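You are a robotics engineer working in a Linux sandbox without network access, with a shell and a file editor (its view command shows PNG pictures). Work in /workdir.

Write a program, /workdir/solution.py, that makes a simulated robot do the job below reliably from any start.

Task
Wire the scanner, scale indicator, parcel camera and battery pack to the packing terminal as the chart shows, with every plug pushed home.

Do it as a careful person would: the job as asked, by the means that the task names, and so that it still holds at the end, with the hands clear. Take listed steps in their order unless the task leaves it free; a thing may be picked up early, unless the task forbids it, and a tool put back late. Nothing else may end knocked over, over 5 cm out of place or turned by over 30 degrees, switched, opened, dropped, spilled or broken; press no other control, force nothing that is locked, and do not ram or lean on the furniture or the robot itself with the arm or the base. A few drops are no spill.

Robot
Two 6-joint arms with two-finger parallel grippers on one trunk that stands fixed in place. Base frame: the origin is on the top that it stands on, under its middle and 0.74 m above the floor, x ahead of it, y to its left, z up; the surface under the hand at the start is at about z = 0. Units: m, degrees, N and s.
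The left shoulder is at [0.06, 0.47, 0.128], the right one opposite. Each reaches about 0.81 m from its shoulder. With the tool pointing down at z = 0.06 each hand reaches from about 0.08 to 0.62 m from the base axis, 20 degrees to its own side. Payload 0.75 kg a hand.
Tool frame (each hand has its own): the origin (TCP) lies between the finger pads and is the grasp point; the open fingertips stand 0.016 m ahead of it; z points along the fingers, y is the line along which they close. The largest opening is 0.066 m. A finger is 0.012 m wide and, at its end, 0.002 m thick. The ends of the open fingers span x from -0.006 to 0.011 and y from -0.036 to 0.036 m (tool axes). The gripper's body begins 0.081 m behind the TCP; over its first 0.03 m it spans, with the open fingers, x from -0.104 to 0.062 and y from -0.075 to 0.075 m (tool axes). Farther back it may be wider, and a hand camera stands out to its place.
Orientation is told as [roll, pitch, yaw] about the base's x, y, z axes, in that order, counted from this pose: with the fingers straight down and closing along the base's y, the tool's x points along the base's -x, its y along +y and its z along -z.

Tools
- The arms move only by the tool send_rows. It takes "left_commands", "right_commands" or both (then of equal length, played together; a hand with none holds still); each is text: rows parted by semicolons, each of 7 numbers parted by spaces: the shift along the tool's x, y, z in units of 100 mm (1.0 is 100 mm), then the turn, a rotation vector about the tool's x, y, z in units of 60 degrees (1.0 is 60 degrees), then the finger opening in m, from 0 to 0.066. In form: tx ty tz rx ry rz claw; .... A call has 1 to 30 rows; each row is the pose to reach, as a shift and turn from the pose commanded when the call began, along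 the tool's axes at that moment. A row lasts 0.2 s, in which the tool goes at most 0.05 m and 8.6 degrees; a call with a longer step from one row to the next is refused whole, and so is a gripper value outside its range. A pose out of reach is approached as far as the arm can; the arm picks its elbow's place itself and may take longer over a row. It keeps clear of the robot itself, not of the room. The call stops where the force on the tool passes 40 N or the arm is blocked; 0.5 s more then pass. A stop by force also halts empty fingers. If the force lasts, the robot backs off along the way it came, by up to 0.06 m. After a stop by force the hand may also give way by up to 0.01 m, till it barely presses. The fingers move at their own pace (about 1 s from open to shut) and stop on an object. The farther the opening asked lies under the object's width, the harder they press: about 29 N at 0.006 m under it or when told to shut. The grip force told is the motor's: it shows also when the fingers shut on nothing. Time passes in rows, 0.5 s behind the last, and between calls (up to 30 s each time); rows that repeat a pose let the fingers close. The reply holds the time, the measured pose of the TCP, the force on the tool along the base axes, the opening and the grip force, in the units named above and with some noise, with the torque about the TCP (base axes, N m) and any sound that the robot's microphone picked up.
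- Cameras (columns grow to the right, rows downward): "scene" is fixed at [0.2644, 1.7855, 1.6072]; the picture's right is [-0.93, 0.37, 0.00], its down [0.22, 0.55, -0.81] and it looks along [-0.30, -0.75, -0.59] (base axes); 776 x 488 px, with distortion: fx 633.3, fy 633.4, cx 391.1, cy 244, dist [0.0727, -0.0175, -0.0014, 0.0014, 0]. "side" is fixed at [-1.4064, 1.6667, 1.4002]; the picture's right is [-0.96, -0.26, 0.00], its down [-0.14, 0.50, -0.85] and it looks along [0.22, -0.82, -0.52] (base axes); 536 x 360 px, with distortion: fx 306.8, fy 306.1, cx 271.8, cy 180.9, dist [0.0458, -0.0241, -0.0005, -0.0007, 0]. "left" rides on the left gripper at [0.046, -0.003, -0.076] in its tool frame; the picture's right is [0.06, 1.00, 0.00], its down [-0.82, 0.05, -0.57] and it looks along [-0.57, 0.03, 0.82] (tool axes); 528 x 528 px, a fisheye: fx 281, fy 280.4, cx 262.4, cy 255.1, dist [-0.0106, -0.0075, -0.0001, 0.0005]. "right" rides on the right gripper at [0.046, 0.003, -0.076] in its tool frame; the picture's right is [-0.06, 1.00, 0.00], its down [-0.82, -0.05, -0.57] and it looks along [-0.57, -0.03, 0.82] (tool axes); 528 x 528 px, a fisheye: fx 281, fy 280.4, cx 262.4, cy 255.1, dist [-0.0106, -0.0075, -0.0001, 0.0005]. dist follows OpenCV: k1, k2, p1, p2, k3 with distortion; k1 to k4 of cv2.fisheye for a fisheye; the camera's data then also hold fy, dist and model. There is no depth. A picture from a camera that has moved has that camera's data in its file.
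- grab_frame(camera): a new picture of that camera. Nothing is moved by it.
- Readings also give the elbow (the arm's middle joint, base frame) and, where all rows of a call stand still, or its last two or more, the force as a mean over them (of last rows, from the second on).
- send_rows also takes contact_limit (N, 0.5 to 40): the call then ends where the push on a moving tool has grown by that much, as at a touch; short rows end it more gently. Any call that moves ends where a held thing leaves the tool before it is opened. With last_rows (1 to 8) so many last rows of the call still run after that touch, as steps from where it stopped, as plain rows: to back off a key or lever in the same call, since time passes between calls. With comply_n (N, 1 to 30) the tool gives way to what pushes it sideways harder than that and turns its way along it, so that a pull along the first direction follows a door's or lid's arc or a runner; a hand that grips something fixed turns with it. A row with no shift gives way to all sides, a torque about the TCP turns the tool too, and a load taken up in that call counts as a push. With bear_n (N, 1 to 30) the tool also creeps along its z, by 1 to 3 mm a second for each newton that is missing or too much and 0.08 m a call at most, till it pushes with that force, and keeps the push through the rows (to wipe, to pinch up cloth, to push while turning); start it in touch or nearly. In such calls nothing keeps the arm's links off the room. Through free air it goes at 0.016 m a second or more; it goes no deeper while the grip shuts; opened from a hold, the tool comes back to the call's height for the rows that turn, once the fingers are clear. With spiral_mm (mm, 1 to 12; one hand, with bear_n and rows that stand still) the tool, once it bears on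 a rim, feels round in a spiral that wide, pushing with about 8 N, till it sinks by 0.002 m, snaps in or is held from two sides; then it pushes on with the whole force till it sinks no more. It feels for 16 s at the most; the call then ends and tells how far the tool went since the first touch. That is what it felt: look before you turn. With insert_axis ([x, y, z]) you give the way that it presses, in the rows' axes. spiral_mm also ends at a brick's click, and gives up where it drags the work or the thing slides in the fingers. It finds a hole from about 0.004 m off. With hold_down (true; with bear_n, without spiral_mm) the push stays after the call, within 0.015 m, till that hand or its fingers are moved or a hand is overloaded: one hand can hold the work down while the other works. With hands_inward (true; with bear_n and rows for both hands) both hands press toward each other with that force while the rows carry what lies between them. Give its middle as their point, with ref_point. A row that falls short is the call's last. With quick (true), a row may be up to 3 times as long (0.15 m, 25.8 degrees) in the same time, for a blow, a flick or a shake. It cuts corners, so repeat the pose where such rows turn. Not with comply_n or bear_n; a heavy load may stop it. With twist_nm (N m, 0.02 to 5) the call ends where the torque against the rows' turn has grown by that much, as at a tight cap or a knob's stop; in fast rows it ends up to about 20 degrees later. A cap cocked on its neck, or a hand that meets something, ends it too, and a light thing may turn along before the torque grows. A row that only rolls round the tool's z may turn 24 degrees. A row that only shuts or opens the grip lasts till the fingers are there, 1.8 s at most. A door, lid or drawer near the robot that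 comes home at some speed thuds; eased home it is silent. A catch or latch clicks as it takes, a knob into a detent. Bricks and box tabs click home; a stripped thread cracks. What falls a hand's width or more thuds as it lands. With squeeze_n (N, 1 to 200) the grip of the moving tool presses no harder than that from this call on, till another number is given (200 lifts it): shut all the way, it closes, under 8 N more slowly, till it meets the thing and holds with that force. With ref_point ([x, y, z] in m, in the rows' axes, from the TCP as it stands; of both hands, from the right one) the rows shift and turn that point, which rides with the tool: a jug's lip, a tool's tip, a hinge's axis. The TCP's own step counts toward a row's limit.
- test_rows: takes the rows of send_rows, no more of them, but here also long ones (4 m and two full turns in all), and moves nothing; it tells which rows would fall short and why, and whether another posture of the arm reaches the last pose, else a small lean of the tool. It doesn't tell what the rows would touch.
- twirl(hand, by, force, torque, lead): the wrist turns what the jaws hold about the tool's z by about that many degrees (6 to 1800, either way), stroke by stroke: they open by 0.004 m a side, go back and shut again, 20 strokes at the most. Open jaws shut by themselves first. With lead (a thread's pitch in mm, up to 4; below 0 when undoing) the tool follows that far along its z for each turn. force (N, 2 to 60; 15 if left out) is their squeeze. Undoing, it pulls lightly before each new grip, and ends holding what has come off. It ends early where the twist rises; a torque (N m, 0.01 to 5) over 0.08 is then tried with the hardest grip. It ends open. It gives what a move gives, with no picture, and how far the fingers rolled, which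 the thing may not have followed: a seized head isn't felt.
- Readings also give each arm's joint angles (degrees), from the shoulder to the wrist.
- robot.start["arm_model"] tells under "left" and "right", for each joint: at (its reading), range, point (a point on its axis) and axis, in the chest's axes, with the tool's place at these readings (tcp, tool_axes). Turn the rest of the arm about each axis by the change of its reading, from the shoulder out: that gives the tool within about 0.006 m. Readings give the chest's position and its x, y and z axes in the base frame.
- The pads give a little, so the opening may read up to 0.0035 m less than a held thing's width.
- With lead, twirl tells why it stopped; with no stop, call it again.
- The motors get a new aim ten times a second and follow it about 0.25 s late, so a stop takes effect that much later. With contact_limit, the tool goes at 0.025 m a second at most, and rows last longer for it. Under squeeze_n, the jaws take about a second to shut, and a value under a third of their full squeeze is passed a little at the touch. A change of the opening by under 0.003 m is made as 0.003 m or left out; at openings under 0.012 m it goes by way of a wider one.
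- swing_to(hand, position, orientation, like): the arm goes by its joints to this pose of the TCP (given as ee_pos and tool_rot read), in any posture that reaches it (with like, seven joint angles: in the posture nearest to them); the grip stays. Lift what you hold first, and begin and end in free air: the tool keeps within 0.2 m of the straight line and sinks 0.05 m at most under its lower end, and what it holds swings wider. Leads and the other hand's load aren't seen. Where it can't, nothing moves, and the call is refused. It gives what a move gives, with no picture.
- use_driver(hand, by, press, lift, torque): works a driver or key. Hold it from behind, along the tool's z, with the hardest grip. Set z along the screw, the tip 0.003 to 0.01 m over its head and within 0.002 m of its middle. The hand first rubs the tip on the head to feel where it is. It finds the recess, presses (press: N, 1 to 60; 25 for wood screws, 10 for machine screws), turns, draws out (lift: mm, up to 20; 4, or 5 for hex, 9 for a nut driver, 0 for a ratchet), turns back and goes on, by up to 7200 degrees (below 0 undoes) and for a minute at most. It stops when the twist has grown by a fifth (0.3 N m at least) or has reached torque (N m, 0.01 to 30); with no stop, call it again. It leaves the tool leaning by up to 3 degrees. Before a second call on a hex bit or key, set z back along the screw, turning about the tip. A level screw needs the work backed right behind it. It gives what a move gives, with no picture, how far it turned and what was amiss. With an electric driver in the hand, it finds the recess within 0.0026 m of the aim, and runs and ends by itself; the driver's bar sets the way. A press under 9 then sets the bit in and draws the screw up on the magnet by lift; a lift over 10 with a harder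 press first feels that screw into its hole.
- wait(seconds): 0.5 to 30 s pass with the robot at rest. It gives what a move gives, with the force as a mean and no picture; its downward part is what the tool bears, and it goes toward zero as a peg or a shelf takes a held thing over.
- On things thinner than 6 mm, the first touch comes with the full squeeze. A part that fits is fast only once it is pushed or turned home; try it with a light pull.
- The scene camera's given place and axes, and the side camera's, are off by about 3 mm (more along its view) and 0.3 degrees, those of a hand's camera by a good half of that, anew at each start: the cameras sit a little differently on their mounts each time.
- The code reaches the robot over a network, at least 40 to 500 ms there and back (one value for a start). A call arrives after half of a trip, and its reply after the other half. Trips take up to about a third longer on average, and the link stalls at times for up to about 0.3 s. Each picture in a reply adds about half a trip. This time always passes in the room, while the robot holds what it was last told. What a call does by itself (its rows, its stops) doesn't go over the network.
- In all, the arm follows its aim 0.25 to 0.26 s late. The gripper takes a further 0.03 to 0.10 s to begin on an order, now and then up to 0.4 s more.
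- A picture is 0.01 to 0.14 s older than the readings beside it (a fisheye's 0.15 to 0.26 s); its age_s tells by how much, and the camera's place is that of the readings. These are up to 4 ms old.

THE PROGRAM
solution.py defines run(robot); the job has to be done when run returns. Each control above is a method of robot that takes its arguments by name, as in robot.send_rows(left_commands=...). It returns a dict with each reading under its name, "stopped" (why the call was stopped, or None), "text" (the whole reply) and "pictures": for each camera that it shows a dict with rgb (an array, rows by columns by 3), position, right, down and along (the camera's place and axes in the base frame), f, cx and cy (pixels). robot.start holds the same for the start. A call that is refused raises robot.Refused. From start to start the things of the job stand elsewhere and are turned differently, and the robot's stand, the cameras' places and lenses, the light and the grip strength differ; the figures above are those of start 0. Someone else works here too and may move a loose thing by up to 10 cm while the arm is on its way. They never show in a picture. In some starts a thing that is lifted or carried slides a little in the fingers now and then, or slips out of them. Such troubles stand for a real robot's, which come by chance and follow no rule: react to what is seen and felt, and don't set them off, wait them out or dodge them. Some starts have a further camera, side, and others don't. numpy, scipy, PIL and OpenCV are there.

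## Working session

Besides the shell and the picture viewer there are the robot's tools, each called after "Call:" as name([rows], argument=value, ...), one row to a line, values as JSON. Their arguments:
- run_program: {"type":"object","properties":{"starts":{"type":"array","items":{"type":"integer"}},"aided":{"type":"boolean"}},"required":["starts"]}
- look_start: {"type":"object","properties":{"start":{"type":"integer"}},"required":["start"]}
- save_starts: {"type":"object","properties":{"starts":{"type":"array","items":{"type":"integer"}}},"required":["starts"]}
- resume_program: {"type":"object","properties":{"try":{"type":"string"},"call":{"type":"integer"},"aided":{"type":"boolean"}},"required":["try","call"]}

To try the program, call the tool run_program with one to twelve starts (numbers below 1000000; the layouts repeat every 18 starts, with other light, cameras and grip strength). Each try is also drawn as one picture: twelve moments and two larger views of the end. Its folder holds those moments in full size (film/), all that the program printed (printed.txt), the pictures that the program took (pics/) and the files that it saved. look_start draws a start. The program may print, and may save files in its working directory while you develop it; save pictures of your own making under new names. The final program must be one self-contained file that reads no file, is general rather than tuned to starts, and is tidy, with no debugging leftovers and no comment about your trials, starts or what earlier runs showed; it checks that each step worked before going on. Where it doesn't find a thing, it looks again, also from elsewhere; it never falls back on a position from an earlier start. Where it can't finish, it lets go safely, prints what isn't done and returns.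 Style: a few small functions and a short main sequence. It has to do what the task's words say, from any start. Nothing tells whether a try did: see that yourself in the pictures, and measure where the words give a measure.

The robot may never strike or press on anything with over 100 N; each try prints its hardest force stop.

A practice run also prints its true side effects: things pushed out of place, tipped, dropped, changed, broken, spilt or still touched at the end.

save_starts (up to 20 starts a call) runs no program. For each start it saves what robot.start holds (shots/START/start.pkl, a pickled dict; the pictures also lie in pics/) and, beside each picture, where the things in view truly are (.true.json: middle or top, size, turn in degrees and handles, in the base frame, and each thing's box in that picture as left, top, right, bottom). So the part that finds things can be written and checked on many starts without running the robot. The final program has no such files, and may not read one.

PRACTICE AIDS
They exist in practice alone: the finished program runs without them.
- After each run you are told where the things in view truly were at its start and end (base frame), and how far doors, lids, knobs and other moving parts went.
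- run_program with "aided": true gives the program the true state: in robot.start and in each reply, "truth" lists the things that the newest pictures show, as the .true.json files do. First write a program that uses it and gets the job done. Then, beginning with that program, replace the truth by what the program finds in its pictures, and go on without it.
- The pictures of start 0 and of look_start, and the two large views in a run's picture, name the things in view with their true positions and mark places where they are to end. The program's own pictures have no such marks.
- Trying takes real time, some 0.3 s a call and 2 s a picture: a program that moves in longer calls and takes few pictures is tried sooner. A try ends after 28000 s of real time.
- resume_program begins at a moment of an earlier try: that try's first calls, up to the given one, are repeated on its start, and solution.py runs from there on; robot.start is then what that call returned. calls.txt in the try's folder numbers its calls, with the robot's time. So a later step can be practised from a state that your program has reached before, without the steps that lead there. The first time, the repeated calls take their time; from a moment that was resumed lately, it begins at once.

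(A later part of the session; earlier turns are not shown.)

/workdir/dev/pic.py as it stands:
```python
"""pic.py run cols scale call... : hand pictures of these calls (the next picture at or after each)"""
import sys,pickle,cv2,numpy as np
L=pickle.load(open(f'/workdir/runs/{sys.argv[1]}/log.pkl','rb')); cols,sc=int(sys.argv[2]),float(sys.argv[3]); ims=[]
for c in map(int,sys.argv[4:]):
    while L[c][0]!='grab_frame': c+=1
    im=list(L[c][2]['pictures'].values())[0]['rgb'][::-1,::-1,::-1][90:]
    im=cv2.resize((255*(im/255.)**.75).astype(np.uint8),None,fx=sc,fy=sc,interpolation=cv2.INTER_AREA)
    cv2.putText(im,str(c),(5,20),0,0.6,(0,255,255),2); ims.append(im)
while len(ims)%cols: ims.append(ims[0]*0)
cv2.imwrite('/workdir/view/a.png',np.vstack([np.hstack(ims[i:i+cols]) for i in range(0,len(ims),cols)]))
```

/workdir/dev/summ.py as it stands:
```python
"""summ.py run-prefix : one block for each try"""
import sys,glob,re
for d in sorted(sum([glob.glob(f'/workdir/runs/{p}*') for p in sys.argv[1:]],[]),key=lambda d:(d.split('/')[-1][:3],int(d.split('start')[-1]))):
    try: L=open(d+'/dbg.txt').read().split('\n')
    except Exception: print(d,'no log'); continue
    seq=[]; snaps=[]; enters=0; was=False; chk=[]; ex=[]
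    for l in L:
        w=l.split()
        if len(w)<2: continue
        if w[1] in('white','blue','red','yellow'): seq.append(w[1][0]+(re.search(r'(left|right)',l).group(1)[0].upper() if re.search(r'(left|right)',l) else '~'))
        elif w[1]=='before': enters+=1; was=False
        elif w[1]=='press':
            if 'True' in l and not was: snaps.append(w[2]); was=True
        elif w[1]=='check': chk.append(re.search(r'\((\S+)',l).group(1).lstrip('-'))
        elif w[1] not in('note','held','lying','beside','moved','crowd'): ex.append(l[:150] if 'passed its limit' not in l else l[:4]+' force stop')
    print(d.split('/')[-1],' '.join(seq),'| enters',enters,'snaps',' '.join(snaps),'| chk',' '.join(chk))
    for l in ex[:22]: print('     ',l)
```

Call:
run_program(starts=[12,16,13,15,4,9])

```text
start 12: the program ran to its end; ended at 474 s after 308 calls; force stops 0; side effects: none; picture: runs/019_start12/film.png
truly, at the start (base frame, m): yellow lead middle [0.303, 0.255, 0.003]; yellow plug middle [0.379, 0.347, 0.006], turned -61.0 degrees; yellow plug middle [0.421, 0.272, 0.006], turned -61.0 degrees; white lead middle [0.246, 0.095, 0.004]; white plug middle [0.338, 0.184, 0.006], turned -63.0 degrees; white plug middle [0.361, 0.101, 0.006], turned -63.0 degrees; blue lead middle [0.272, 0.008, 0.004]; blue plug middle [0.381, 0.061, 0.007], turned -81.0 degrees; blue plug middle [0.389, -0.022, 0.007], turned -86.0 degrees; red lead middle [0.264, -0.132, 0.003]; red plug middle [0.383, -0.126, 0.007], turned -109.0 degrees; red plug middle [0.356, -0.208, 0.007], turned -109.0 degrees; long divider strip middle [0.292, -0.35, 0.033], turned -90.0 degrees; long divider strip middle [0.336, -0.35, 0.033], turned -90.0 degrees; short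 divider strip middle [0.38, -0.35, 0.033], turned -90.0 degrees; strip stand middle [0.358, -0.35, 0.011], turned -90.0 degrees
truly, at the end (base frame, m): yellow lead middle [0.362, 0.215, 0.02]; yellow plug middle [0.457, 0.335, 0.032], turned -90.0 degrees; yellow plug middle [0.457, 0.095, 0.032], turned -90.0 degrees; white lead middle [0.348, 0.191, 0.015]; white plug middle [0.46, 0.235, 0.032], turned -90.0 degrees; white plug middle [0.46, 0.145, 0.032], turned -90.0 degrees; blue lead middle [0.348, -0.049, 0.015]; blue plug middle [0.459, -0.005, 0.032], turned -90.0 degrees; blue plug middle [0.459, -0.095, 0.032], turned -90.0 degrees; red lead middle [0.362, -0.074, 0.02]; red plug middle [0.458, 0.045, 0.032], turned -90.0 degrees; red plug middle [0.458, -0.195, 0.032], turned -90.0 degrees; long divider strip middle [0.292, -0.35, 0.033], turned -90.0 degrees; long divider strip middle [0.336, -0.35, 0.033], turned -90.0 degrees; short divider strip middle [0.38, -0.35, 0.033], turned -90.0 degrees; strip stand middle [0.358, -0.35, 0.011], turned -90.0 degrees

start 16: the program ran to its end; ended at 831 s after 605 calls; force stops 0; side effects: none; picture: runs/019_start16/film.png
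truly, at the start (base frame, m): yellow lead middle [0.191, 0.234, 0.003]; yellow plug middle [0.287, 0.304, 0.006], turned -75.0 degrees; yellow plug middle [0.309, 0.221, 0.006], turned -75.0 degrees; white lead middle [0.307, 0.097, 0.004]; white plug middle [0.383, 0.192, 0.006], turned -59.0 degrees; white plug middle [0.427, 0.118, 0.006], turned -59.0 degrees; blue lead middle [0.295, 0.039, 0.003]; blue plug middle [0.412, 0.067, 0.007], turned -98.0 degrees; blue plug middle [0.402, -0.019, 0.007], turned -97.0 degrees; red lead middle [0.322, -0.149, 0.003]; red plug middle [0.411, -0.069, 0.007], turned -69.0 degrees; red plug middle [0.441, -0.149, 0.007], turned -69.0 degrees; wiring chart middle [0.679, 0.105, 0.165], turned -93.0 degrees; long divider strip middle [0.292, -0.35, 0.033], turned -90.0 degrees; long divider strip middle [0.336, -0.35, 0.033], turned -90.0 degrees; short divider strip middle [0.38, -0.35, 0.033], turned -90.0 degrees
truly, at the end (base frame, m): yellow lead middle [0.364, 0.215, 0.016]; yellow plug middle [0.457, 0.335, 0.032], turned -90.0 degrees; yellow plug middle [0.457, 0.095, 0.032], turned -90.0 degrees; white lead middle [0.404, 0.116, 0.021]; white plug middle [0.46, 0.234, 0.032], turned -88.0 degrees; white plug middle [0.46, 0.145, 0.032], turned -89.0 degrees; blue lead middle [0.358, -0.021, 0.013]; blue plug middle [0.459, -0.005, 0.032], turned -90.0 degrees; blue plug middle [0.459, -0.095, 0.032], turned -90.0 degrees; red lead middle [0.363, -0.075, 0.018]; red plug middle [0.458, 0.045, 0.032], turned -90.0 degrees; red plug middle [0.458, -0.195, 0.032], turned -90.0 degrees; long divider strip middle [0.292, -0.35, 0.033], turned -90.0 degrees; long divider strip middle [0.336, -0.35, 0.033], turned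 -90.0 degrees; short divider strip middle [0.38, -0.35, 0.033], turned -90.0 degrees; strip stand middle [0.358, -0.35, 0.011], turned -90.0 degrees
Trying anew: a cable lies too near the red plug
Trying anew: the blue plug isn't where it was
Trying anew: the blue plug isn't where it was
Trying anew: the left hand can't get there

start 13: the program ran to its end; ended at 350 s after 279 calls; force stops 1, the hardest at 40 N; side effects: blue lead a is still touched; picture: runs/019_start13/film.png
truly, at the start (base frame, m): yellow lead middle [0.29, 0.309, 0.003]; yellow plug middle [0.399, 0.356, 0.006], turned -88.0 degrees; yellow plug middle [0.402, 0.27, 0.006], turned -88.0 degrees; white lead middle [0.274, 0.191, 0.003]; white plug middle [0.394, 0.211, 0.006], turned -101.0 degrees; white plug middle [0.378, 0.127, 0.006], turned -101.0 degrees; blue lead middle [0.295, 0.043, 0.003]; blue plug middle [0.414, 0.069, 0.007], turned -98.0 degrees; blue plug middle [0.401, -0.016, 0.007], turned -98.0 degrees; red lead middle [0.292, -0.19, 0.003]; red plug middle [0.363, -0.094, 0.007], turned -58.0 degrees; red plug middle [0.409, -0.167, 0.007], turned -58.0 degrees; long divider strip middle [0.336, -0.35, 0.033], turned -90.0 degrees; short divider strip middle [0.38, -0.35, 0.033], turned -90.0 degrees; long divider strip middle [0.292, -0.35, 0.033], turned -90.0 degrees; short divider strip middle [0.424, -0.35, 0.033], turned -90.0 degrees
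truly, at the end (base frame, m): yellow lead middle [0.322, 0.335, 0.009]; yellow plug middle [0.457, 0.335, 0.032], turned -90.0 degrees; yellow plug middle [0.395, 0.282, 0.006], turned -92.0 degrees; white lead middle [0.348, 0.192, 0.016]; white plug middle [0.46, 0.235, 0.032], turned -90.0 degrees; white plug middle [0.46, 0.145, 0.032], turned -90.0 degrees; blue lead middle [0.346, -0.053, 0.015]; blue plug middle [0.456, -0.005, 0.031], turned -90.0 degrees; blue plug middle [0.459, -0.095, 0.032], turned -90.0 degrees; red lead middle [0.318, -0.202, 0.01]; red plug middle [0.373, -0.125, 0.007], turned -72.0 degrees; red plug middle [0.458, -0.195, 0.032], turned -90.0 degrees; long divider strip middle [0.292, -0.35, 0.033], turned -90.0 degrees; long divider strip middle [0.336, -0.35, 0.033], turned -90.0 degrees; wiring chart middle [0.665, 0.057, 0.165], turned -88.0 degrees; short divider strip middle [0.38, -0.35, 0.033], turned -90.0 degrees
Trying anew: a cable lies too near the red plug

start 15: the program ran to its end; ended at 2834 s after 1544 calls; force stops 1, the hardest at 40 N; side effects: none; picture: runs/019_start15/film.png
truly, at the start (base frame, m): yellow lead middle [0.185, 0.168, 0.003]; yellow plug middle [0.282, 0.238, 0.006], turned -75.0 degrees; yellow plug middle [0.304, 0.155, 0.006], turned -75.0 degrees; white lead middle [0.304, 0.12, 0.004]; white plug middle [0.418, 0.158, 0.006], turned -92.0 degrees; white plug middle [0.415, 0.072, 0.006], turned -92.0 degrees; blue lead middle [0.296, 0.074, 0.003]; blue plug middle [0.409, 0.118, 0.007], turned -90.0 degrees; blue plug middle [0.409, 0.032, 0.007], turned -90.0 degrees; red lead middle [0.283, -0.05, 0.003]; red plug middle [0.395, -0.009, 0.007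], turned -91.0 degrees; red plug middle [0.394, -0.095, 0.007], turned -91.0 degrees; long divider strip middle [0.292, -0.35, 0.033], turned -90.0 degrees; long divider strip middle [0.336, -0.35, 0.033], turned -90.0 degrees; short divider strip middle [0.38, -0.35, 0.033], turned -90.0 degrees; strip stand middle [0.358, -0.35, 0.011], turned -90.0 degrees
truly, at the end (base frame, m): yellow lead middle [0.363, 0.215, 0.018]; yellow plug middle [0.457, 0.335, 0.032], turned -90.0 degrees; yellow plug middle [0.457, 0.095, 0.032], turned -90.0 degrees; white lead middle [0.359, 0.174, 0.016]; white plug middle [0.46, 0.235, 0.032], turned -90.0 degrees; white plug middle [0.459, 0.145, 0.032], turned -90.0 degrees; blue lead middle [0.349, -0.066, 0.015]; blue plug middle [0.459, -0.006, 0.032], turned -88.0 degrees; blue plug middle [0.459, -0.096, 0.032], turned -88.0 degrees; red lead middle [0.362, -0.075, 0.02]; red plug middle [0.458, 0.045, 0.032], turned -90.0 degrees; red plug middle [0.458, -0.195, 0.032], turned -90.0 degrees; long divider strip middle [0.292, -0.35, 0.033], turned -90.0 degrees; long divider strip middle [0.336, -0.35, 0.033], turned -90.0 degrees; short divider strip middle [0.38, -0.35, 0.033], turned -90.0 degrees; strip stand middle [0.358, -0.35, 0.011], turned -90.0 degrees
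Trying anew: a cable lies too near the red plug
Trying anew: a cable lies too near the red plug
Trying anew: the white cable can't be got at
Trying anew: the yellow lead is caught
Trying anew: a cable lies too near the red plug

start 4: the program ran to its end; ended at 448 s after 331 calls; force stops 0; side effects: none; picture: runs/019_start4/film.png
truly, at the start (base frame, m): yellow lead middle [0.209, 0.226, 0.004]; yellow plug middle [0.329, 0.221, 0.006], turned -112.0 degrees; yellow plug middle [0.293, 0.143, 0.006], turned -114.0 degrees; white lead middle [0.317, 0.207, 0.003]; white plug middle [0.439, 0.205, 0.006], turned -111.0 degrees; white plug middle [0.408, 0.125, 0.006], turned -112.0 degrees; blue lead middle [0.24, 0.037, 0.003]; blue plug middle [0.361, 0.049, 0.007], turned -105.0 degrees; blue plug middle [0.338, -0.034, 0.007], turned -105.0 degrees; red lead middle [0.306, -0.08, 0.003]; red plug middle [0.427, -0.064, 0.007], turned -107.0 degrees; red plug middle [0.402, -0.147, 0.007], turned -107.0 degrees; long divider strip middle [0.336, -0.35, 0.033], turned -90.0 degrees; short divider strip middle [0.38, -0.35, 0.033], turned -90.0 degrees; long divider strip middle [0.292, -0.35, 0.033], turned -90.0 degrees; short divider strip middle [0.424, -0.35, 0.033], turned -90.0 degrees
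truly, at the end (base frame, m): yellow lead middle [0.363, 0.217, 0.02]; yellow plug middle [0.457, 0.335, 0.032], turned -90.0 degrees; yellow plug middle [0.457, 0.095, 0.032], turned -90.0 degrees; white lead middle [0.348, 0.191, 0.015]; white plug middle [0.46, 0.235, 0.032], turned -90.0 degrees; white plug middle [0.46, 0.145, 0.032], turned -90.0 degrees; blue lead middle [0.348, -0.051, 0.015]; blue plug middle [0.459, -0.005, 0.032], turned -90.0 degrees; blue plug middle [0.459, -0.095, 0.032], turned -90.0 degrees; red lead middle [0.363, -0.078, 0.02]; red plug middle [0.458, 0.045, 0.032], turned -90.0 degrees; red plug middle [0.458, -0.195, 0.032], turned -90.0 degrees; long divider strip middle [0.292, -0.35, 0.033], turned -90.0 degrees; long divider strip middle [0.336, -0.35, 0.033], turned -90.0 degrees; short divider strip middle [0.38, -0.35, 0.033], turned -90.0 degrees; strip stand middle [0.358, -0.35, 0.011], turned -90.0 degrees

start 9: the program ran to its end; ended at 843 s after 459 calls; force stops 0; side effects: none; picture: runs/019_start9/film.png
truly, at the start (base frame, m): yellow lead middle [0.321, 0.419, 0.003]; yellow plug middle [0.437, 0.391, 0.006], turned -125.0 degrees; yellow plug middle [0.387, 0.32, 0.006], turned -125.0 degrees; white lead middle [0.242, 0.223, 0.004]; white plug middle [0.356, 0.267, 0.006], turned -90.0 degrees; white plug middle [0.356, 0.181, 0.006], turned -90.0 degrees; blue lead middle [0.282, 0.182, 0.003]; blue plug middle [0.393, 0.23, 0.007], turned -87.0 degrees; blue plug middle [0.397, 0.144, 0.007], turned -87.0 degrees; red lead middle [0.248, 0.019, 0.003]; red plug middle [0.365, -0.004, 0.007], turned -123.0 degrees; red plug middle [0.319, -0.077, 0.007], turned -123.0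 degrees; ink carton middle [0.358, -0.45, 0.025], turned -90.0 degrees; green ink bottle middle [0.431, -0.59, 0.04], turned -110.0 degrees; blue ink bottle middle [0.357, -0.59, 0.04], turned -110.0 degrees; green ink bottle middle [0.283, -0.59, 0.04], turned -90.0 degrees
truly, at the end (base frame, m): yellow lead middle [0.362, 0.315, 0.02]; yellow plug middle [0.457, 0.435, 0.032], turned -89.0 degrees; yellow plug middle [0.457, 0.195, 0.032], turned -90.0 degrees; white lead middle [0.348, 0.29, 0.015]; white plug middle [0.46, 0.335, 0.032], turned -90.0 degrees; white plug middle [0.46, 0.245, 0.032], turned -90.0 degrees; blue lead middle [0.349, 0.056, 0.014]; blue plug middle [0.459, 0.095, 0.032], turned -90.0 degrees; blue plug middle [0.459, 0.005, 0.032], turned -90.0 degrees; red lead middle [0.363, 0.025, 0.019]; red plug middle [0.458, 0.145, 0.032], turned -90.0 degrees; red plug middle [0.458, -0.095, 0.032], turned -90.0 degrees; ink carton middle [0.358, -0.45, 0.025], turned -90.0 degrees; long divider strip middle [0.292, -0.25, 0.033], turned -90.0 degrees; long divider strip middle [0.336, -0.25, 0.033], turned -90.0 degrees; short divider strip middle [0.38, -0.25, 0.033], turned -90.0 degrees
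```

```bash
cd /workdir; python dev/summ.py 019 | cut -c1-220; tail -25 runs/019_start13/dbg.txt | cut -c1-220
```

```text
019_start4 yL rR wL rR rR bR bR yL wL yL rR | enters 8 snaps 21 15 15 15 21 21 18 15 | chk 15.0 15.1 15.1 14.6 15.5 15.1 15.2 14.9
      119  aside (-80.0 -205.0 6.5 | 0 0 0) 0.23 0.0 
      135  aside (-80.0 -215.0 6.5 | 0 0 0) 0.05 0.06 
      156  draws back 
      181  draws back 
      212  aside (-170.0 35.0 6.0 | 0 0 0) 0.12 0.01 
      331 END 8 {} 
019_start9 yL rR rL rL bL yL wL bL w~ w~ wL yL rL | enters 8 snaps 18 21 15 21 15 18 18 18 | chk 15.1 14.5 15.5 15.0 15.5 15.3 15.2 15.0
      34  draws back 
      64  draws back 
      86  aside (-95.0 -205.0 6.5 | 0 0 0) 0.11 0.0 
      93  draws back 
      103  aside (-80.0 -215.0 6.5 | 0 0 0) 0.05 0.04 
      149  aside (-80.0 215.0 6.0 | 0 0 0) 0.19 0.0 
      197  draws back 
      270  unclear white (-48.6 -102.7 6.0 | 0 0 -62) 0.676923076923077 
      275  tug white -49,-103@-62 -71,-48@-57 -99,22@-57 0.27 left 22 
      281   pinched (-76.1 -53.3 2.8 | -0 -22 -57) 0.0 [-2.7  0.1  9.8] 
      340  tug white -52,-105@-60 -88,-45@-52 -90,30@-52 0.38 left 22 
      346   pinched (-90.2 -49.7 5.6 | -0 -23 -52) 0.0 [-6.6  3.6  8. ] 
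      388  draws back 
      459 END 8 {} 
019_start12 yL rR wL rR bR bL wL yL rR | enters 8 snaps 18 21 21 18 18 18 21 21 | chk 14.7 14.5 15.3 14.7 14.9 15.4 15.1 14.6
      33  draws back 
      62  draws back 
      118  aside (-95.0 -215.0 6.5 | 0 0 0) 0.07 0.02 
      127  draws back 
      142  draws back 
      269  draws back 
      308 END 8 {} 
019_start13 yL rR rR rR rR rR bR yL wL wL bL | enters 6 snaps 24 18 15 15 21 | chk 
      50   force stop
      66  draws back 
      88  aside (-110.0 -125.0 6.5 | 0 0 0) 0.11 0.0 
      90 TROUBLE a cable lies too near the red plug 
      101  tug red -109,-163@26 -145,-182@26 -171,-224@26 0.17 right 22 
      107   pinched (-145.1 -178.8 2.4 | 0 -22 26) 0.0025 [-2.   1.9  7. ] 
      118  aside (-140.0 -205.0 6.5 | 0 0 0) 0.04 0.04 
      126  draws back 
      146  aside (-110.0 -205.0 6.5 | 0 0 0) 0.08 0.03 
      169  draws back 
      193  aside (-80.0 215.0 6.0 | 0 0 0) 0.05 0.04 
      200  draws back 
      279 CRASH Traceback (most recent call last):
        File "solution.py", line 1277, in run
          R.job=H=Hands(R); H.locate_row(); Job(H).work()
        File "solution.py", line 1263, in work
        File "solution.py", line 1234, in advance
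        File "solution.py", line 1199, in wire
          self.pick(lead, plug, *way).plug_in(socket)
        File "solution.py", line 897, in plug_in
        File "solution.py", line 880, in push
          self.press(socket, max(before, 0) + 0.5 * MM, force)
019_start15 yL rR rR rR bR wL rL rL bL yL w~ w~ w~ w~ yL w~ yL w~ w~ w~ w~ w~ w~ w~ w~ wL yL yL rR rR rR | enters 9 snaps 18 15 24 21 21 21 15 21 | chk 14.8 15.1 15.6 14.3 15.3 15.8 15.0 14.7
      31  draws back 
      55 TROUBLE a cable lies too near the red plug 
      74  tug red -79,-165@-1 -119,-165@-1 -169,-166@-1 0.32 right 22 
      80   pinched (-119.3 -167.2 2.3 | -0 -22 -1) 0.0024 [-1.   0.2 10.2] 
      212  aside (-80.0 -125.0 6.5 | 0 0 0) 0.13 0.01 
      217 TROUBLE a cable lies too near the red plug 
      230  tug red -75,-82@30 -108,-103@30 -132,-148@30 0.42 right 22 
      239   pinched (-107.6 -104.6 1.3 | -0 -22 30) 0.0021 [-2.4 -2.7  7.2] 
      263  draws back 
      278  force stop
      343  unclear white (-23.9 -111.2 6.0 | 0 0 -57) 0.578125 
      345  aside (-95.0 35.0 6.0 | 0 0 0) 0.23 0.02 
      357  draws back 
      370 TROUBLE the white cable cant be got at 
      377  tug white -17,-107@-78 -45,-37@-45 -73,32@-45 0.38 left 22 
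      383   pinched (-50.9 -44.2 1.8 | -0 -22 -46) 0.0 [-3.4  3.2  4.6] 
      449  unclear yellow (-106.0 39.3 6.0 | 0 0 -56) 0.6417910447761194 
      449  unclear white (-14.6 -104.6 6.0 | 0 0 -76) 0.6323529411764706 
      456  tug white -15,-105@-76 -41,-44@-44 -71,25@-44 0.28 left 22 
      462   pinched (-45.8 -49.8 1.6 | -0 -23 -45) 0.0 [-2.5  0.9  6.5] 
      511  tug white -15,-104@-75 -42,-45@-43 -74,23@-43 0.31 left 22 
      517   pinched (-46.0 -50.6 1.7 | -0 -23 -43) 0.0 [-0.4 -2.3  6.1] 
019_start16 yL rR rR rR bR yL yL yL wL wL bL b~ bL bL bL bR rR yL | enters 8 snaps 21 21 18 24 18 15 15 15 | chk 15.0 14.7 15.2 15.0 14.9 15.7 15.2 14.8
      92  aside (-95.0 -125.0 6.5 | 0 0 0) 0.11 0.02 
      94 TROUBLE a cable lies too near the red plug 
      117  tug red -62,-139@20 -107,-157@15 -124,-230@15 0.5 right 22 
      126   pinched (-108.3 -154.7 3.1 | 0 -22 16) 0.0027 [-3.7 -5.1  6.8] 
      148  draws back 
      176  aside (-155.0 215.0 6.0 | 0 0 0) 0.22 0.0 
      198  aside (-140.0 215.0 6.0 | 0 0 0) 0.05 0.02 
      218  aside (-95.0 215.0 6.0 | 0 0 0) 0.11 0.01 
      325 TROUBLE the blue plug isnt where it was 
      387  unclear blue (-21.2 61.9 7.0 | 0 0 -8) 0.5625 
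      391  tug blue -21,62@-8 -147,27@41 -164,-20@41 1.0 left 22 
      397   pinched (-147.6 26.6 2.5 | -0 -22 41) 0.0019 [-1.5  0.1  6.7] 
      420 TROUBLE the blue plug isnt where it was 
      446  tug blue -64,60@12 -106,33@27 -140,-33@27 1.12 left 22 
      452   pinched (-105.9 34.9 2.2 | 0 -22 27) 0.003 [ 0.2 -1.   8. ] 
      470  draws back 
      473 TROUBLE the left hand cant get there 
      498  draws back 
      534  draws back 
      563  draws back 
      605 END 8 {-0.165: 1, -0.075: 3} 
    R.job=H=Hands(R); H.locate_row(); Job(H).work()
                                      ~~~~~~~~~~~^^
  File "solution.py", line 1263, in work
    self.advance()
    ~~~~~~~~~~~~^^
  File "solution.py", line 1234, in advance
    self.wire()
    ~~~~~~~~~^^
  File "solution.py", line 1199, in wire
    self.pick(lead, plug, *way).plug_in(socket)
    ~~~~~~~~~~~~~~~~~~~~~~~~~~~~~~~~~~~^^^^^^^^
  File "solution.py", line 897, in plug_in
    self.push(socket)
    ~~~~~~~~~^^^^^^^^
  File "solution.py", line 880, in push
    self.press(socket, max(before, 0) + 0.5 * MM, force)
    ~~~~~~~~~~^^^^^^^^^^^^^^^^^^^^^^^^^^^^^^^^^^^^^^^^^^
  File "solution.py", line 858, in press
    self.arm.press(seat(self.lead, socket, self.lead.tip - depth) @ inverse(self.pose), tip, force)
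    ~~~~~~~~~~~~~~^^^^^^^^^^^^^^^^^^^^^^^^^^^^^^^^^^^^^^^^^^^^^^^^^^^^^^^^^^^^^^^^^^^^^^^^^^^^^^^^^
  File "solution.py", line 727, in press
    way = self.joints_for(frame([2 * MM, 0, 0]) @ goal, station) - self.joints
          ~~~~~~~~~~~~~~~~~~~~~~~~~~~~~~~~~~~~~~~~~~~~~~~~~~~~~~~^~~~~~~~~~~~~
TypeError: unsupported operand type(s) for -: NoneType and float
 
```

```bash
cd /workdir; grep -v -E "press|before" runs/019_start9/dbg.txt | cut -c1-170 | awk 'NR>4' | grep -v "note" | head -70; python dev/pic.py 019_start9 4 0.7 36 114 160 185 215 274 281 284
```

```text
26 yellow (-34.9 220.5 6.0 | 0 0 -35) 0.265 False (left, 38) 
28   crowd 0.0 [0.0, 0.0, 0.01, 0.0, 0.08] 
30   lying (-35.9 220.4 6.5 | 0 -0 -35) 1.0 
34   held (0.6 0.6 -1.0 | -0 -38 0) 0.88 plug (-37.0 220.0 6.5 | 0 0 -36) 0.017 
34  draws back 
37   held (0.1 0.2 -0.4 | -0 -38 0) 0.97 plug (-38.7 262.9 31.0 | 0 -0 -1) 0.017 
39   held (-0.0 0.2 -0.4 | -0 -38 0) 0.94 plug (-33.9 264.3 31.1 | 0 -0 -0) 0.017 
49   held (0.6 0.1 -0.8 | -0 -37 -0) 1.0 plug (-15.0 264.9 32.1 | -0 -1 -0) 0.017 
56 red (-153.1 -246.7 6.5 | 0 0 -32) -0.265 False (right, 22) 
58   crowd 0.0 [0.07, 0.06, 0.04, 0.04, 0.06] 
60   lying (-154.6 -244.9 7.1 | 0 2 -32) 1.0 
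64   held (-1.5 1.5 0.8 | 0 -23 -0) 0.91 plug (-154.2 -245.2 6.4 | -0 1 -32) 0.0119 
64  draws back 
67   held (-1.9 1.5 1.3 | 0 -19 -0) 0.91 plug (-42.6 -262.9 31.6 | 0 -4 0) 0.0119 
69   held (-2.0 1.6 1.0 | 0 -19 0) 0.97 plug (-35.3 -265.0 32.6 | 0 0 0) 0.0119 
80   held (-1.7 1.4 0.3 | -0 -20 -0) 0.95 plug (-14.7 -264.7 32.6 | 0 1 0) 0.0119 
84 red (-91.9 -167.6 6.5 | 0 0 19) -0.025 True (left, 22) 
86  aside (-95.0 -205.0 6.5 | 0 0 0) 0.11 0.0 
88   crowd 0.004 [0.06, 0.08, 0.04, 0.06, 0.05] 
90   lying (-92.0 -167.3 6.7 | 0 1 19) 1.0 
93   held (4.0 0.9 -1.5 | 0 -23 -0) 0.92 plug (-92.8 -166.7 7.1 | -0 1 20) 0.0119 
93  draws back 
96   held (4.0 0.8 -1.7 | 0 -23 -0) 0.88 plug (-95.6 -204.4 16.6 | -0 0 0) 0.0119 
101 red (-86.6 -200.3 6.5 | 0 0 9) -0.025 True (left, 22) 
103  aside (-80.0 -215.0 6.5 | 0 0 0) 0.05 0.04 
105   crowd 0.0 [0.06, 0.05, 0.05, 0.04, 0.07] 
107   lying (-86.7 -200.1 6.8 | -0 0 10) 1.0 
110   held (-1.2 0.9 -1.9 | 0 -22 -0) 0.92 plug (-86.6 -201.0 6.8 | -0 0 10) 0.0119 
112   held (-1.1 0.8 -2.1 | 0 -22 -0) 0.91 plug (-81.3 -216.3 18.5 | 0 0 0) 0.0119 
117 blue (-76.6 -25.0 7.0 | 0 0 3) -0.165 False (left, 22) 
122   crowd 0.0 [0.0, 0.0, 0.0, 0.0, 0.0] 
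124   lying (-77.2 -25.5 7.2 | 0 -0 3) 1.0 
129   held (0.1 0.1 -0.3 | -0 -22 0) 0.91 plug (-76.9 -25.8 7.5 | 0 -0 3) 0.017 
131   held (0.0 0.0 -0.2 | -0 -22 0) 0.9 plug (-43.0 -164.4 32.3 | -0 0 0) 0.017 
133   held (0.1 0.1 -0.3 | 0 -22 -0) 0.9 plug (-38.7 -164.4 32.4 | -0 0 0) 0.017 
143   held (0.2 0.0 -0.4 | -0 -22 0) 0.87 plug (-14.7 -164.9 32.0 | -0 -0 0) 0.017 
147 yellow (-84.9 150.2 6.0 | 0 0 -26) 0.025 True (left, 22) 
149  aside (-80.0 215.0 6.0 | 0 0 0) 0.19 0.0 
151   crowd 0.0 [0.0, 0.0, -0.0, 0.0, -0.0] 
153   lying (-85.5 150.1 6.5 | 0 1 -26) 1.0 
156   held (0.6 0.0 -1.6 | 0 -23 -0) 0.91 plug (-85.9 149.6 6.8 | -0 1 -26) 0.017 
158   held (-0.1 -0.1 -0.9 | 0 -22 -0) 0.91 plug (-80.1 215.1 17.0 | 0 -1 -0) 0.017 
163 white (-118.9 97.0 6.0 | 0 0 2) 0.165 False (left, 22) 
165   crowd 0.0 [0.0, 0.0, 0.0, 0.0, 0.0] 
167   lying (-119.9 96.8 7.7 | 0 2 2) 1.0 
170   held (-1.2 -0.0 -1.4 | 0 -23 -0) 0.89 plug (-119.7 96.7 7.1 | -0 1 2) 0.0109 
172   held (-1.3 -0.1 -1.4 | 0 -24 -0) 0.91 plug (-45.4 165.2 32.0 | 0 0 0) 0.0109 
174   held (-1.1 -0.0 -1.5 | 0 -24 -0) 0.88 plug (-39.0 165.4 31.1 | 0 -0 -0) 0.0109 
186   held (-0.9 -0.1 -1.7 | 0 -24 -0) 0.92 plug (-16.2 164.8 32.7 | -0 0 0) 0.0109 
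190 blue (-79.2 57.4 7.0 | 0 0 31) -0.075 False (left, 22) 
192   crowd 0.0 [0.0, 0.0, 0.0, 0.0, 0.0] 
194   lying (-79.0 57.8 7.1 | -0 0 34) 1.0 
197   held (0.9 -0.4 -0.6 | 0 -22 -1) 0.94 plug (-79.4 59.0 7.1 | -0 -0 35) 0.017 
197  draws back 
200   held (0.9 -0.3 -0.6 | -0 -22 -1) 0.91 plug (-43.9 -76.4 34.2 | 0 -1 0) 0.017 
202   held (1.0 -0.3 -0.7 | 0 -22 -1) 0.91 plug (-37.2 -76.0 33.0 | -0 -0 0) 0.017 
213   held (1.2 -0.4 -0.9 | -0 -22 -1) 0.91 plug (-14.9 -74.7 32.4 | -0 -0 -0) 0.017 
270  unclear white (-48.6 -102.7 6.0 | 0 0 -62) 0.676923076923077 
270 white (-48.6 -102.7 6.0 | 0 0 -62) 0.075 False None 
275  tug white -49,-103@-62 -71,-48@-57 -99,22@-57 0.27 left 22 
281   pinched (-76.1 -53.3 2.8 | -0 -22 -57) 0.0 [-2.7  0.1  9.8] 
338 white (-51.9 -105.0 6.0 | 0 0 -60) 0.075 False None 
340  tug white -52,-105@-60 -88,-45@-52 -90,30@-52 0.38 left 22 
346   pinched (-90.2 -49.7 5.6 | -0 -23 -52) 0.0 [-6.6  3.6  8. ] 
355 white (-124.1 -83.8 6.0 | 0 0 -75) 0.075 False (left, 22) 
357   crowd 0.0 [0.0, 0.0, 0.0, 0.02, 0.0] 
359   lying (-124.1 -83.2 7.6 | 2 2 -73) 0.76 
362   held (1.7 -0.3 -4.1 | 1 -26 0) 0.91 plug (-124.0 -82.0 8.4 | -0 4 -74) 0.0109 
364   held (1.2 -0.3 -3.9 | 0 -26 0) 0.91 plug (-46.0 74.3 32.7 | 0 -0 -1) 0.0109 
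366   held (0.8 -0.4 -3.6 | 0 -25 0) 0.91 plug (-37.8 74.6 31.1 | -0 -1 0) 0.0109 
```

View /workdir/view/a.png

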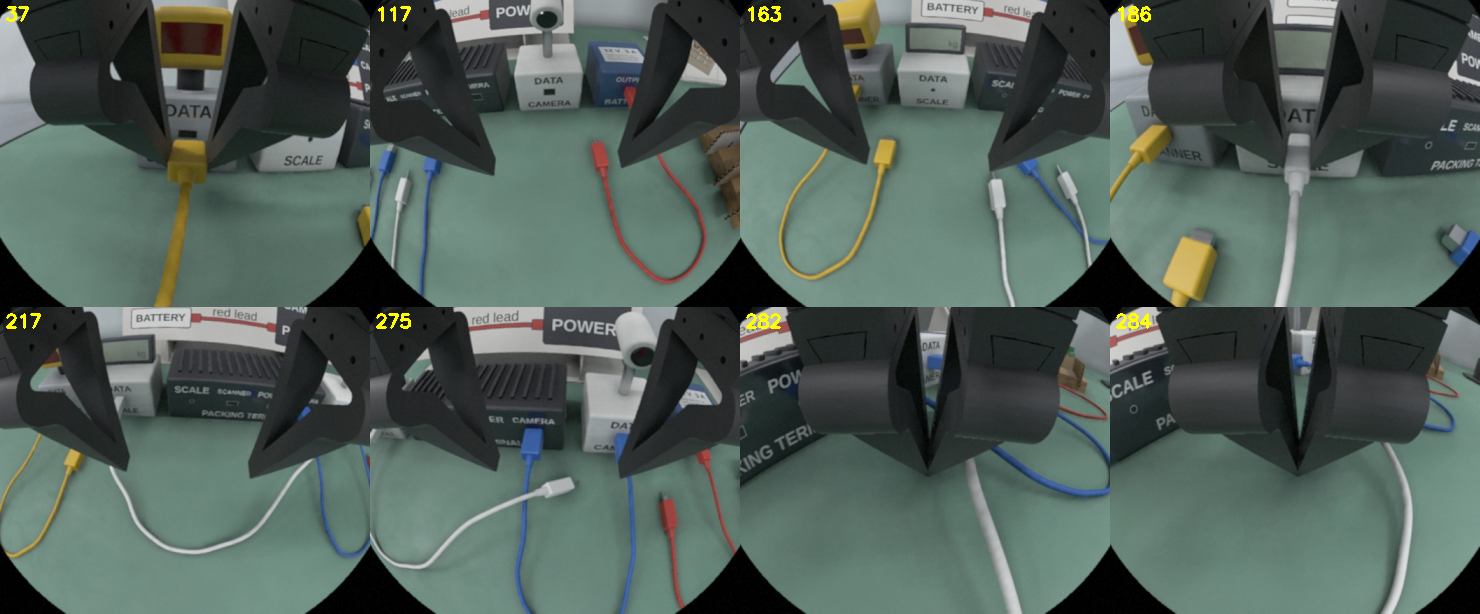

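```bash
cd /workdir; grep -v -E "press|before" runs/019_start16/dbg.txt | cut -c1-150 | awk '$1>=170 && $1<=330' | grep -v held; python dev/pic.py 019_start16 4 0.7 94 176 198 218 262 292 318 388
```

```text
170   note {y: [-148,141@-50], w: [-92,121@31, -47,47@30], r: [-76,-212@15]} 
172   note {y: [-148,141@-50], w: [-92,121@31, -47,47@30], r: [-76,-212@15]} 
174   note {y: [-149,142@-50], w: [-48,47@33, -92,121@31], b: [-60,-4@1], r: [-76,-212@15]} 
174 yellow (-148.8 142.3 6.0 | 0 0 -50) 0.025 True (left, 22) 
176   note {y: [-148,141@-49], w: [-48,47@33, -92,121@31], b: [-60,-4@1], r: [-76,-212@15]} 
176  aside (-155.0 215.0 6.0 | 0 0 0) 0.22 0.0 
178   note {y: [-148,141@-49], w: [-47,46@34, -92,121@31], b: [-60,-5@3]} 
178   crowd 0.0 [0.0, 0.0, 0.0, 0.0, 0.02] 
180   lying (-148.6 141.3 6.5 | -0 1 -49) 1.0 
190   note {y: [-155,215@0], w: [-48,46@35, -92,121@31], b: [-60,-4@1], r: [-76,-212@15]} 
192   note {y: [-145,199@-48], w: [-48,46@35, -92,121@31], r: [-76,-212@15]} 
194   note {y: [-145,199@-48], w: [-92,121@31], r: [-76,-212@15]} 
196   note {y: [-145,200@-50], w: [-48,47@33, -92,121@31], b: [-60,-4@1], r: [-76,-212@15]} 
196 yellow (-145.0 200.3 6.0 | 0 0 -50) 0.025 True (left, 22) 
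198   note {y: [-144,199@-48], w: [-48,47@33, -92,121@31], b: [-60,-4@1], r: [-76,-212@15]} 
198  aside (-140.0 215.0 6.0 | 0 0 0) 0.05 0.02 
200   note {y: [-145,199@-48], w: [-47,46@33, -92,121@29], b: [-60,-4@1], r: [-76,-212@15]} 
200   crowd 0.0 [0.0, 0.0, 0.0, 0.0, 0.01] 
202   lying (-144.9 199.0 6.3 | -0 1 -48) 1.0 
212   note {y: [-127,197@-37], w: [-92,121@31, -47,46@33], r: [-76,-212@15]} 
214   note {y: [-127,197@-37], w: [-92,121@31], r: [-76,-212@15]} 
216   note {y: [-127,198@-38], w: [-47,47@33, -92,121@31], b: [-60,-4@1], r: [-76,-212@15]} 
216 yellow (-127.3 197.9 6.0 | 0 0 -38) 0.025 True (left, 22) 
218   note {y: [-127,197@-37], w: [-47,47@33, -92,121@31], b: [-60,-4@1], r: [-76,-212@15]} 
218  aside (-95.0 215.0 6.0 | 0 0 0) 0.11 0.01 
220   note {y: [-127,196@-37], w: [-92,121@31], b: [-60,-4@1], r: [-76,-212@15]} 
220   crowd 0.0 [0.0, 0.0, 0.0, 0.0, 0.02] 
222   lying (-127.0 196.4 6.4 | -0 1 -38) 1.0 
232   note {y: [-87,207@-10], w: [-92,121@31], b: [-60,-4@1], r: [-76,-212@15]} 
234   note {y: [-87,207@-10], w: [-92,121@31], b: [-60,-4@1], r: [-76,-212@15]} 
236   note {y: [-87,207@-10], w: [-48,47@33], b: [-60,-5@1], r: [-76,-212@15]} 
238   note {y: [-87,207@-11], w: [-92,121@31, -48,47@33], b: [-60,-5@1], r: [-76,-212@15]} 
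240   note {y: [-87,207@-10], w: [-92,121@31, -48,47@33], r: [-76,-212@15]} 
242   note {y: [-87,207@-10], w: [-92,121@31], r: [-76,-212@15]} 
244   note {y: [-87,207@-10], w: [-47,47@33, -92,121@31], b: [-60,-4@1], r: [-76,-212@15]} 
244 white (-91.6 120.7 6.0 | 0 0 31) 0.165 False (left, 22) 
246   note {y: [-87,207@-10], w: [-48,47@33, -92,121@31], b: [-60,-4@1], r: [-76,-212@15]} 
246   crowd 0.0 [0.0, 0.0, 0.0, 0.0, 0.0] 
248   lying (-92.5 120.3 7.3 | 0 1 31) 1.0 
272   note {w: [-47,47@41], b: [-60,-4@1], r: [-76,-212@15]} 
274   note {y: [-87,207@-10], w: [-47,47@41], r: [-76,-212@15]} 
276   note {y: [-87,207@-10], w: [-47,47@41], r: [-76,-212@15]} 
278   note {y: [-87,207@-10], w: [-47,47@41], r: [-76,-212@15]} 
280   note {y: [-87,207@-10], w: [-47,47@41], b: [-63,9@3], r: [-76,-212@15]} 
280 white (-46.8 46.5 6.0 | 0 0 41) 0.075 False (left, 22) 
282   note {y: [-87,207@-10], w: [-47,46@41], b: [-63,9@3], r: [-76,-212@15]} 
282   crowd 0.0 [0.0, 0.0, 0.0, 0.0, 0.0] 
284   lying (-47.3 45.9 7.2 | -0 1 41) 1.0 
305   note {y: [-87,207@-10]} 
307   note {y: [-87,207@-10], r: [-76,-212@15]} 
309   note {y: [-87,207@-10], r: [-76,-212@15]} 
314   note {y: [-87,207@-10], r: [-76,-212@15]} 
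316   note {y: [-87,207@-10], r: [-76,-212@15]} 
318   note {y: [-87,207@-10], r: [-76,-212@14]} 
320   note {y: [-87,207@-10], b: [-34,74@-14], r: [-76,-212@14]} 
320 blue (-33.7 74.5 7.0 | 0 0 -14) -0.075 False (left, 22) 
325   note {y: [-87,207@-10], r: [-76,-212@14]} 
325 TROUBLE the blue plug isnt where it was 
330   note {y: [-87,207@-10], r: [-76,-212@14]} 
```

View /workdir/view/a.png

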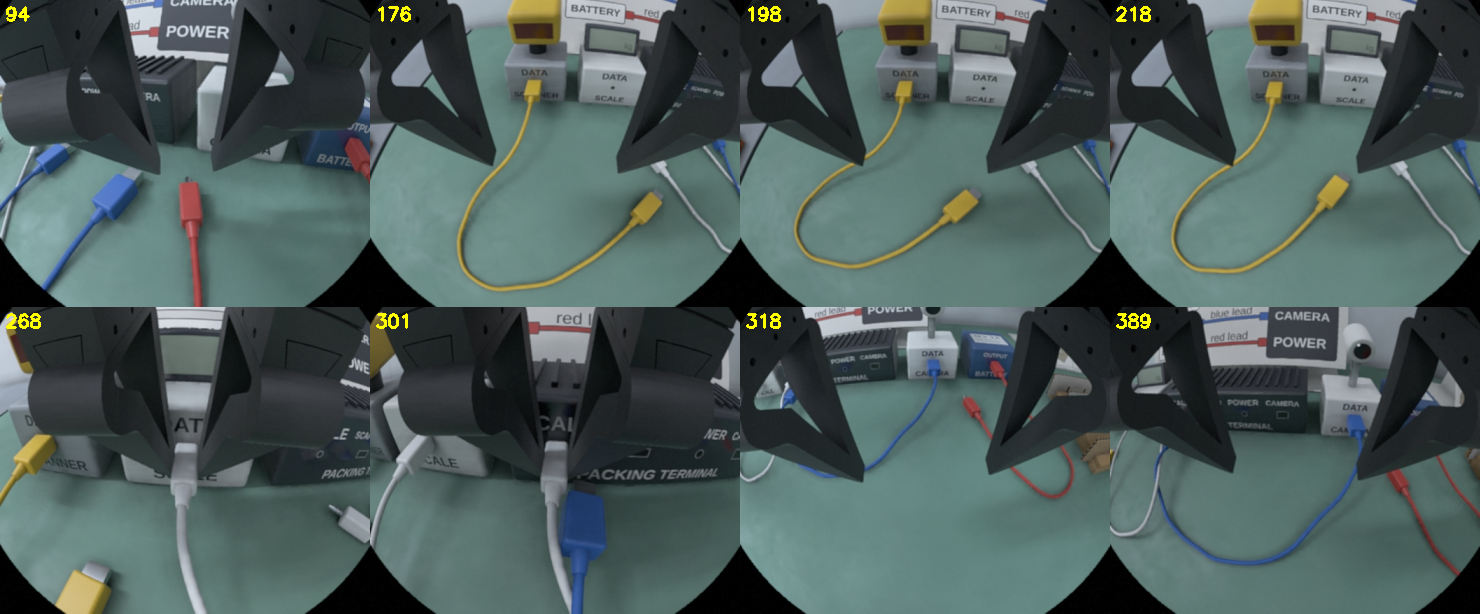

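```bash
cd /workdir; grep -v note runs/019_start13/dbg.txt | awk '$1>=255 && $1<280' | cut -c1-150; python - <<'E'
import pickle,numpy as np
L=pickle.load(open('/workdir/runs/019_start13/log.pkl','rb'))
for i in range(262,280):
    r=L[i][2]
    if 'left_joint angles' in r and L[i][0]!='grab_frame': print(i,r['left_joint angles'],r['left_ee_pos'],r['left_tool_rot'])
print(L[0][2]['arm_model']['left']['range'])
E
grep -v -E "press|before" runs/019_start15/dbg.txt | cut -c1-150 | awk '$1>=85 && $1<=300' | grep -v -E "held|note"; grep -n TROUBLE runs/019_start15/dbg.txt
```

```text
255   press 24 13.7 [-32.9  10.8   2.9] True 
257   held (0.4 0.1 -1.2 | -0 -23 0) 0.94 plug (-15.7 74.9 32.9 | -0 1 0) 0.0109 
261 blue (-58.9 -4.2 7.0 | 0 0 19) -0.075 False (left, 22) 
263   crowd 0.0 [0.0, 0.0, 0.0, 0.0, 0.0] 
265   lying (-58.9 -4.1 6.9 | -0 0 19) 1.0 
268   held (0.6 -0.0 -1.0 | 0 -21 -0) 0.79 plug (-59.1 -3.5 6.8 | 0 -1 20) 0.017 
270   held (0.5 0.1 0.4 | 0 -11 0) 0.93 plug (-43.7 -74.9 29.8 | -0 -10 -0) 0.017 
272   held (0.5 0.1 0.4 | 0 -11 0) 0.96 plug (-37.8 -75.3 31.0 | -0 -1 -0) 0.017 
273   before (-31.2 -76.1 30.0 | 0 0 -0) 
275   press 3 3.0 [-14.9  17.1  -2.9] False 
276   press 6 5.8 [  5.1 -16.1   6.4] False 
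277   press 9 7.0 [-13.2   5.8  -0.5] False 
278   press 12 8.7 [-18.    8.9  -0.9] False 
279   press 15 11.7 [-14.7   1.1   0.8] False 
279 CRASH Traceback (most recent call last):
262 [58.1, 36.2, 0.0, 71.9, -25.1, 66.3, 89.3] [0.4089, 0.0568, 0.0597] [-3.6, -23.9, 22.9]
264 [58.1, 37.9, 0.0, 73.6, -25.7, 63.2, 90.7] [0.4087, 0.0564, 0.036] [-3.5, -23.8, 22.7]
266 [58.1, 38.8, 0.0, 74.3, -26.1, 61.8, 91.5] [0.4083, 0.0566, 0.0245] [-3.5, -23.8, 22.7]
267 [58.3, 39.0, 0.0, 74.3, -26.7, 61.8, 92.1] [0.4082, 0.0564, 0.0231] [-3.4, -24.3, 22.8]
269 [59.6, 47.5, 0.0, 53.2, -21.7, 67.0, 69.0] [0.4232, -0.0136, 0.0482] [-2.7, -23.9, 3.6]
271 [56.1, 55.2, 0.0, 36.5, -12.1, 80.1, 61.2] [0.4333, -0.0127, 0.0481] [-1.3, -14.5, 4.1]
273 [55.4, 59.4, 0.0, 28.3, -11.1, 84.9, 59.6] [0.4405, -0.0133, 0.0469] [-0.7, -13.3, 4.1]
274 [55.1, 60.0, 0.0, 26.9, -11.3, 85.3, 59.3] [0.4445, -0.0126, 0.0482] [-0.9, -13.7, 4.2]
275 [54.9, 59.8, 0.0, 27.3, -11.3, 84.7, 59.3] [0.4465, -0.0126, 0.0485] [-1.2, -13.9, 4.4]
276 [54.7, 61.6, 0.0, 23.7, -11.1, 86.7, 58.8] [0.4494, -0.0128, 0.0484] [-1.1, -13.7, 4.4]
277 [54.5, 62.1, 0.0, 22.7, -11.0, 87.1, 58.6] [0.4506, -0.0124, 0.0486] [-1.2, -13.7, 4.4]
278 [54.4, 63.8, 0.0, 19.3, -11.0, 88.9, 58.1] [0.4523, -0.0126, 0.0489] [-1.1, -13.6, 4.4]
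279 [54.2, 65.9, 0.0, 15.2, -11.1, 90.6, 57.6] [0.4553, -0.0133, 0.0492] [-1.3, -13.9, 4.5]
[[-175.0, 175.0], [-104.0, 70.0], [0.0, 0.0], [2.0, 178.0], [-175.0, 175.0], [-105.0, 126.0], [-175.0, 175.0]]
103 red (-128.8 -169.3 6.5 | 0 0 -2) -0.265 False (right, 22) 
105   crowd 0.004 [0.08, 0.08, 0.05, 0.07, 0.06] 
107   lying (-128.6 -169.3 7.1 | -0 1 -3) 1.0 
130 blue (-64.7 -38.6 7.0 | 0 0 -0) -0.165 False (right, 22) 
132   crowd 0.0 [0.0, 0.0, 0.0, 0.0, 0.01] 
134   lying (-64.9 -38.4 7.0 | 0 -0 -0) 1.0 
170 white (-57.0 87.8 6.0 | 0 0 -3) 0.165 False (left, 22) 
172   crowd 0.0 [0.0, 0.0, 0.0, 0.0, 0.0] 
174   lying (-57.6 87.7 7.2 | 0 1 -3) 0.94 
210 red (-74.6 -82.2 6.5 | 0 0 30) -0.025 True (left, 22) 
212  aside (-80.0 -125.0 6.5 | 0 0 0) 0.13 0.01 
217   crowd 0.0 [0.11, 0.11, 0.09, 0.09, 0.1] 
217 TROUBLE a cable lies too near the red plug 
228 red (-74.5 -82.3 6.5 | 0 0 30) -0.025 True (left, 22) 
230  tug red -75,-82@30 -108,-103@30 -132,-148@30 0.42 right 22 
239   pinched (-107.6 -104.6 1.3 | -0 -22 30) 0.0021 [-2.4 -2.7  7.2] 
252 blue (-69.0 48.4 7.0 | 0 0 46) -0.075 False (left, 22) 
257   crowd 0.0 [0.0, 0.0, -0.0, 0.0, 0.08] 
259   lying (-69.2 48.5 7.0 | -0 -0 47) 1.0 
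263  draws back 
278    !! send_rows None stopped in row 3 (left hand): the force on the tool passed its limit at 40 N (the readings are from after the stop); the comm
26:55 TROUBLE a cable lies too near the red plug 
117:217 TROUBLE a cable lies too near the red plug 
187:370 TROUBLE the white cable cant be got at 
637:1426 TROUBLE the yellow lead is caught 
662:1473 TROUBLE a cable lies too near the red plug 
```

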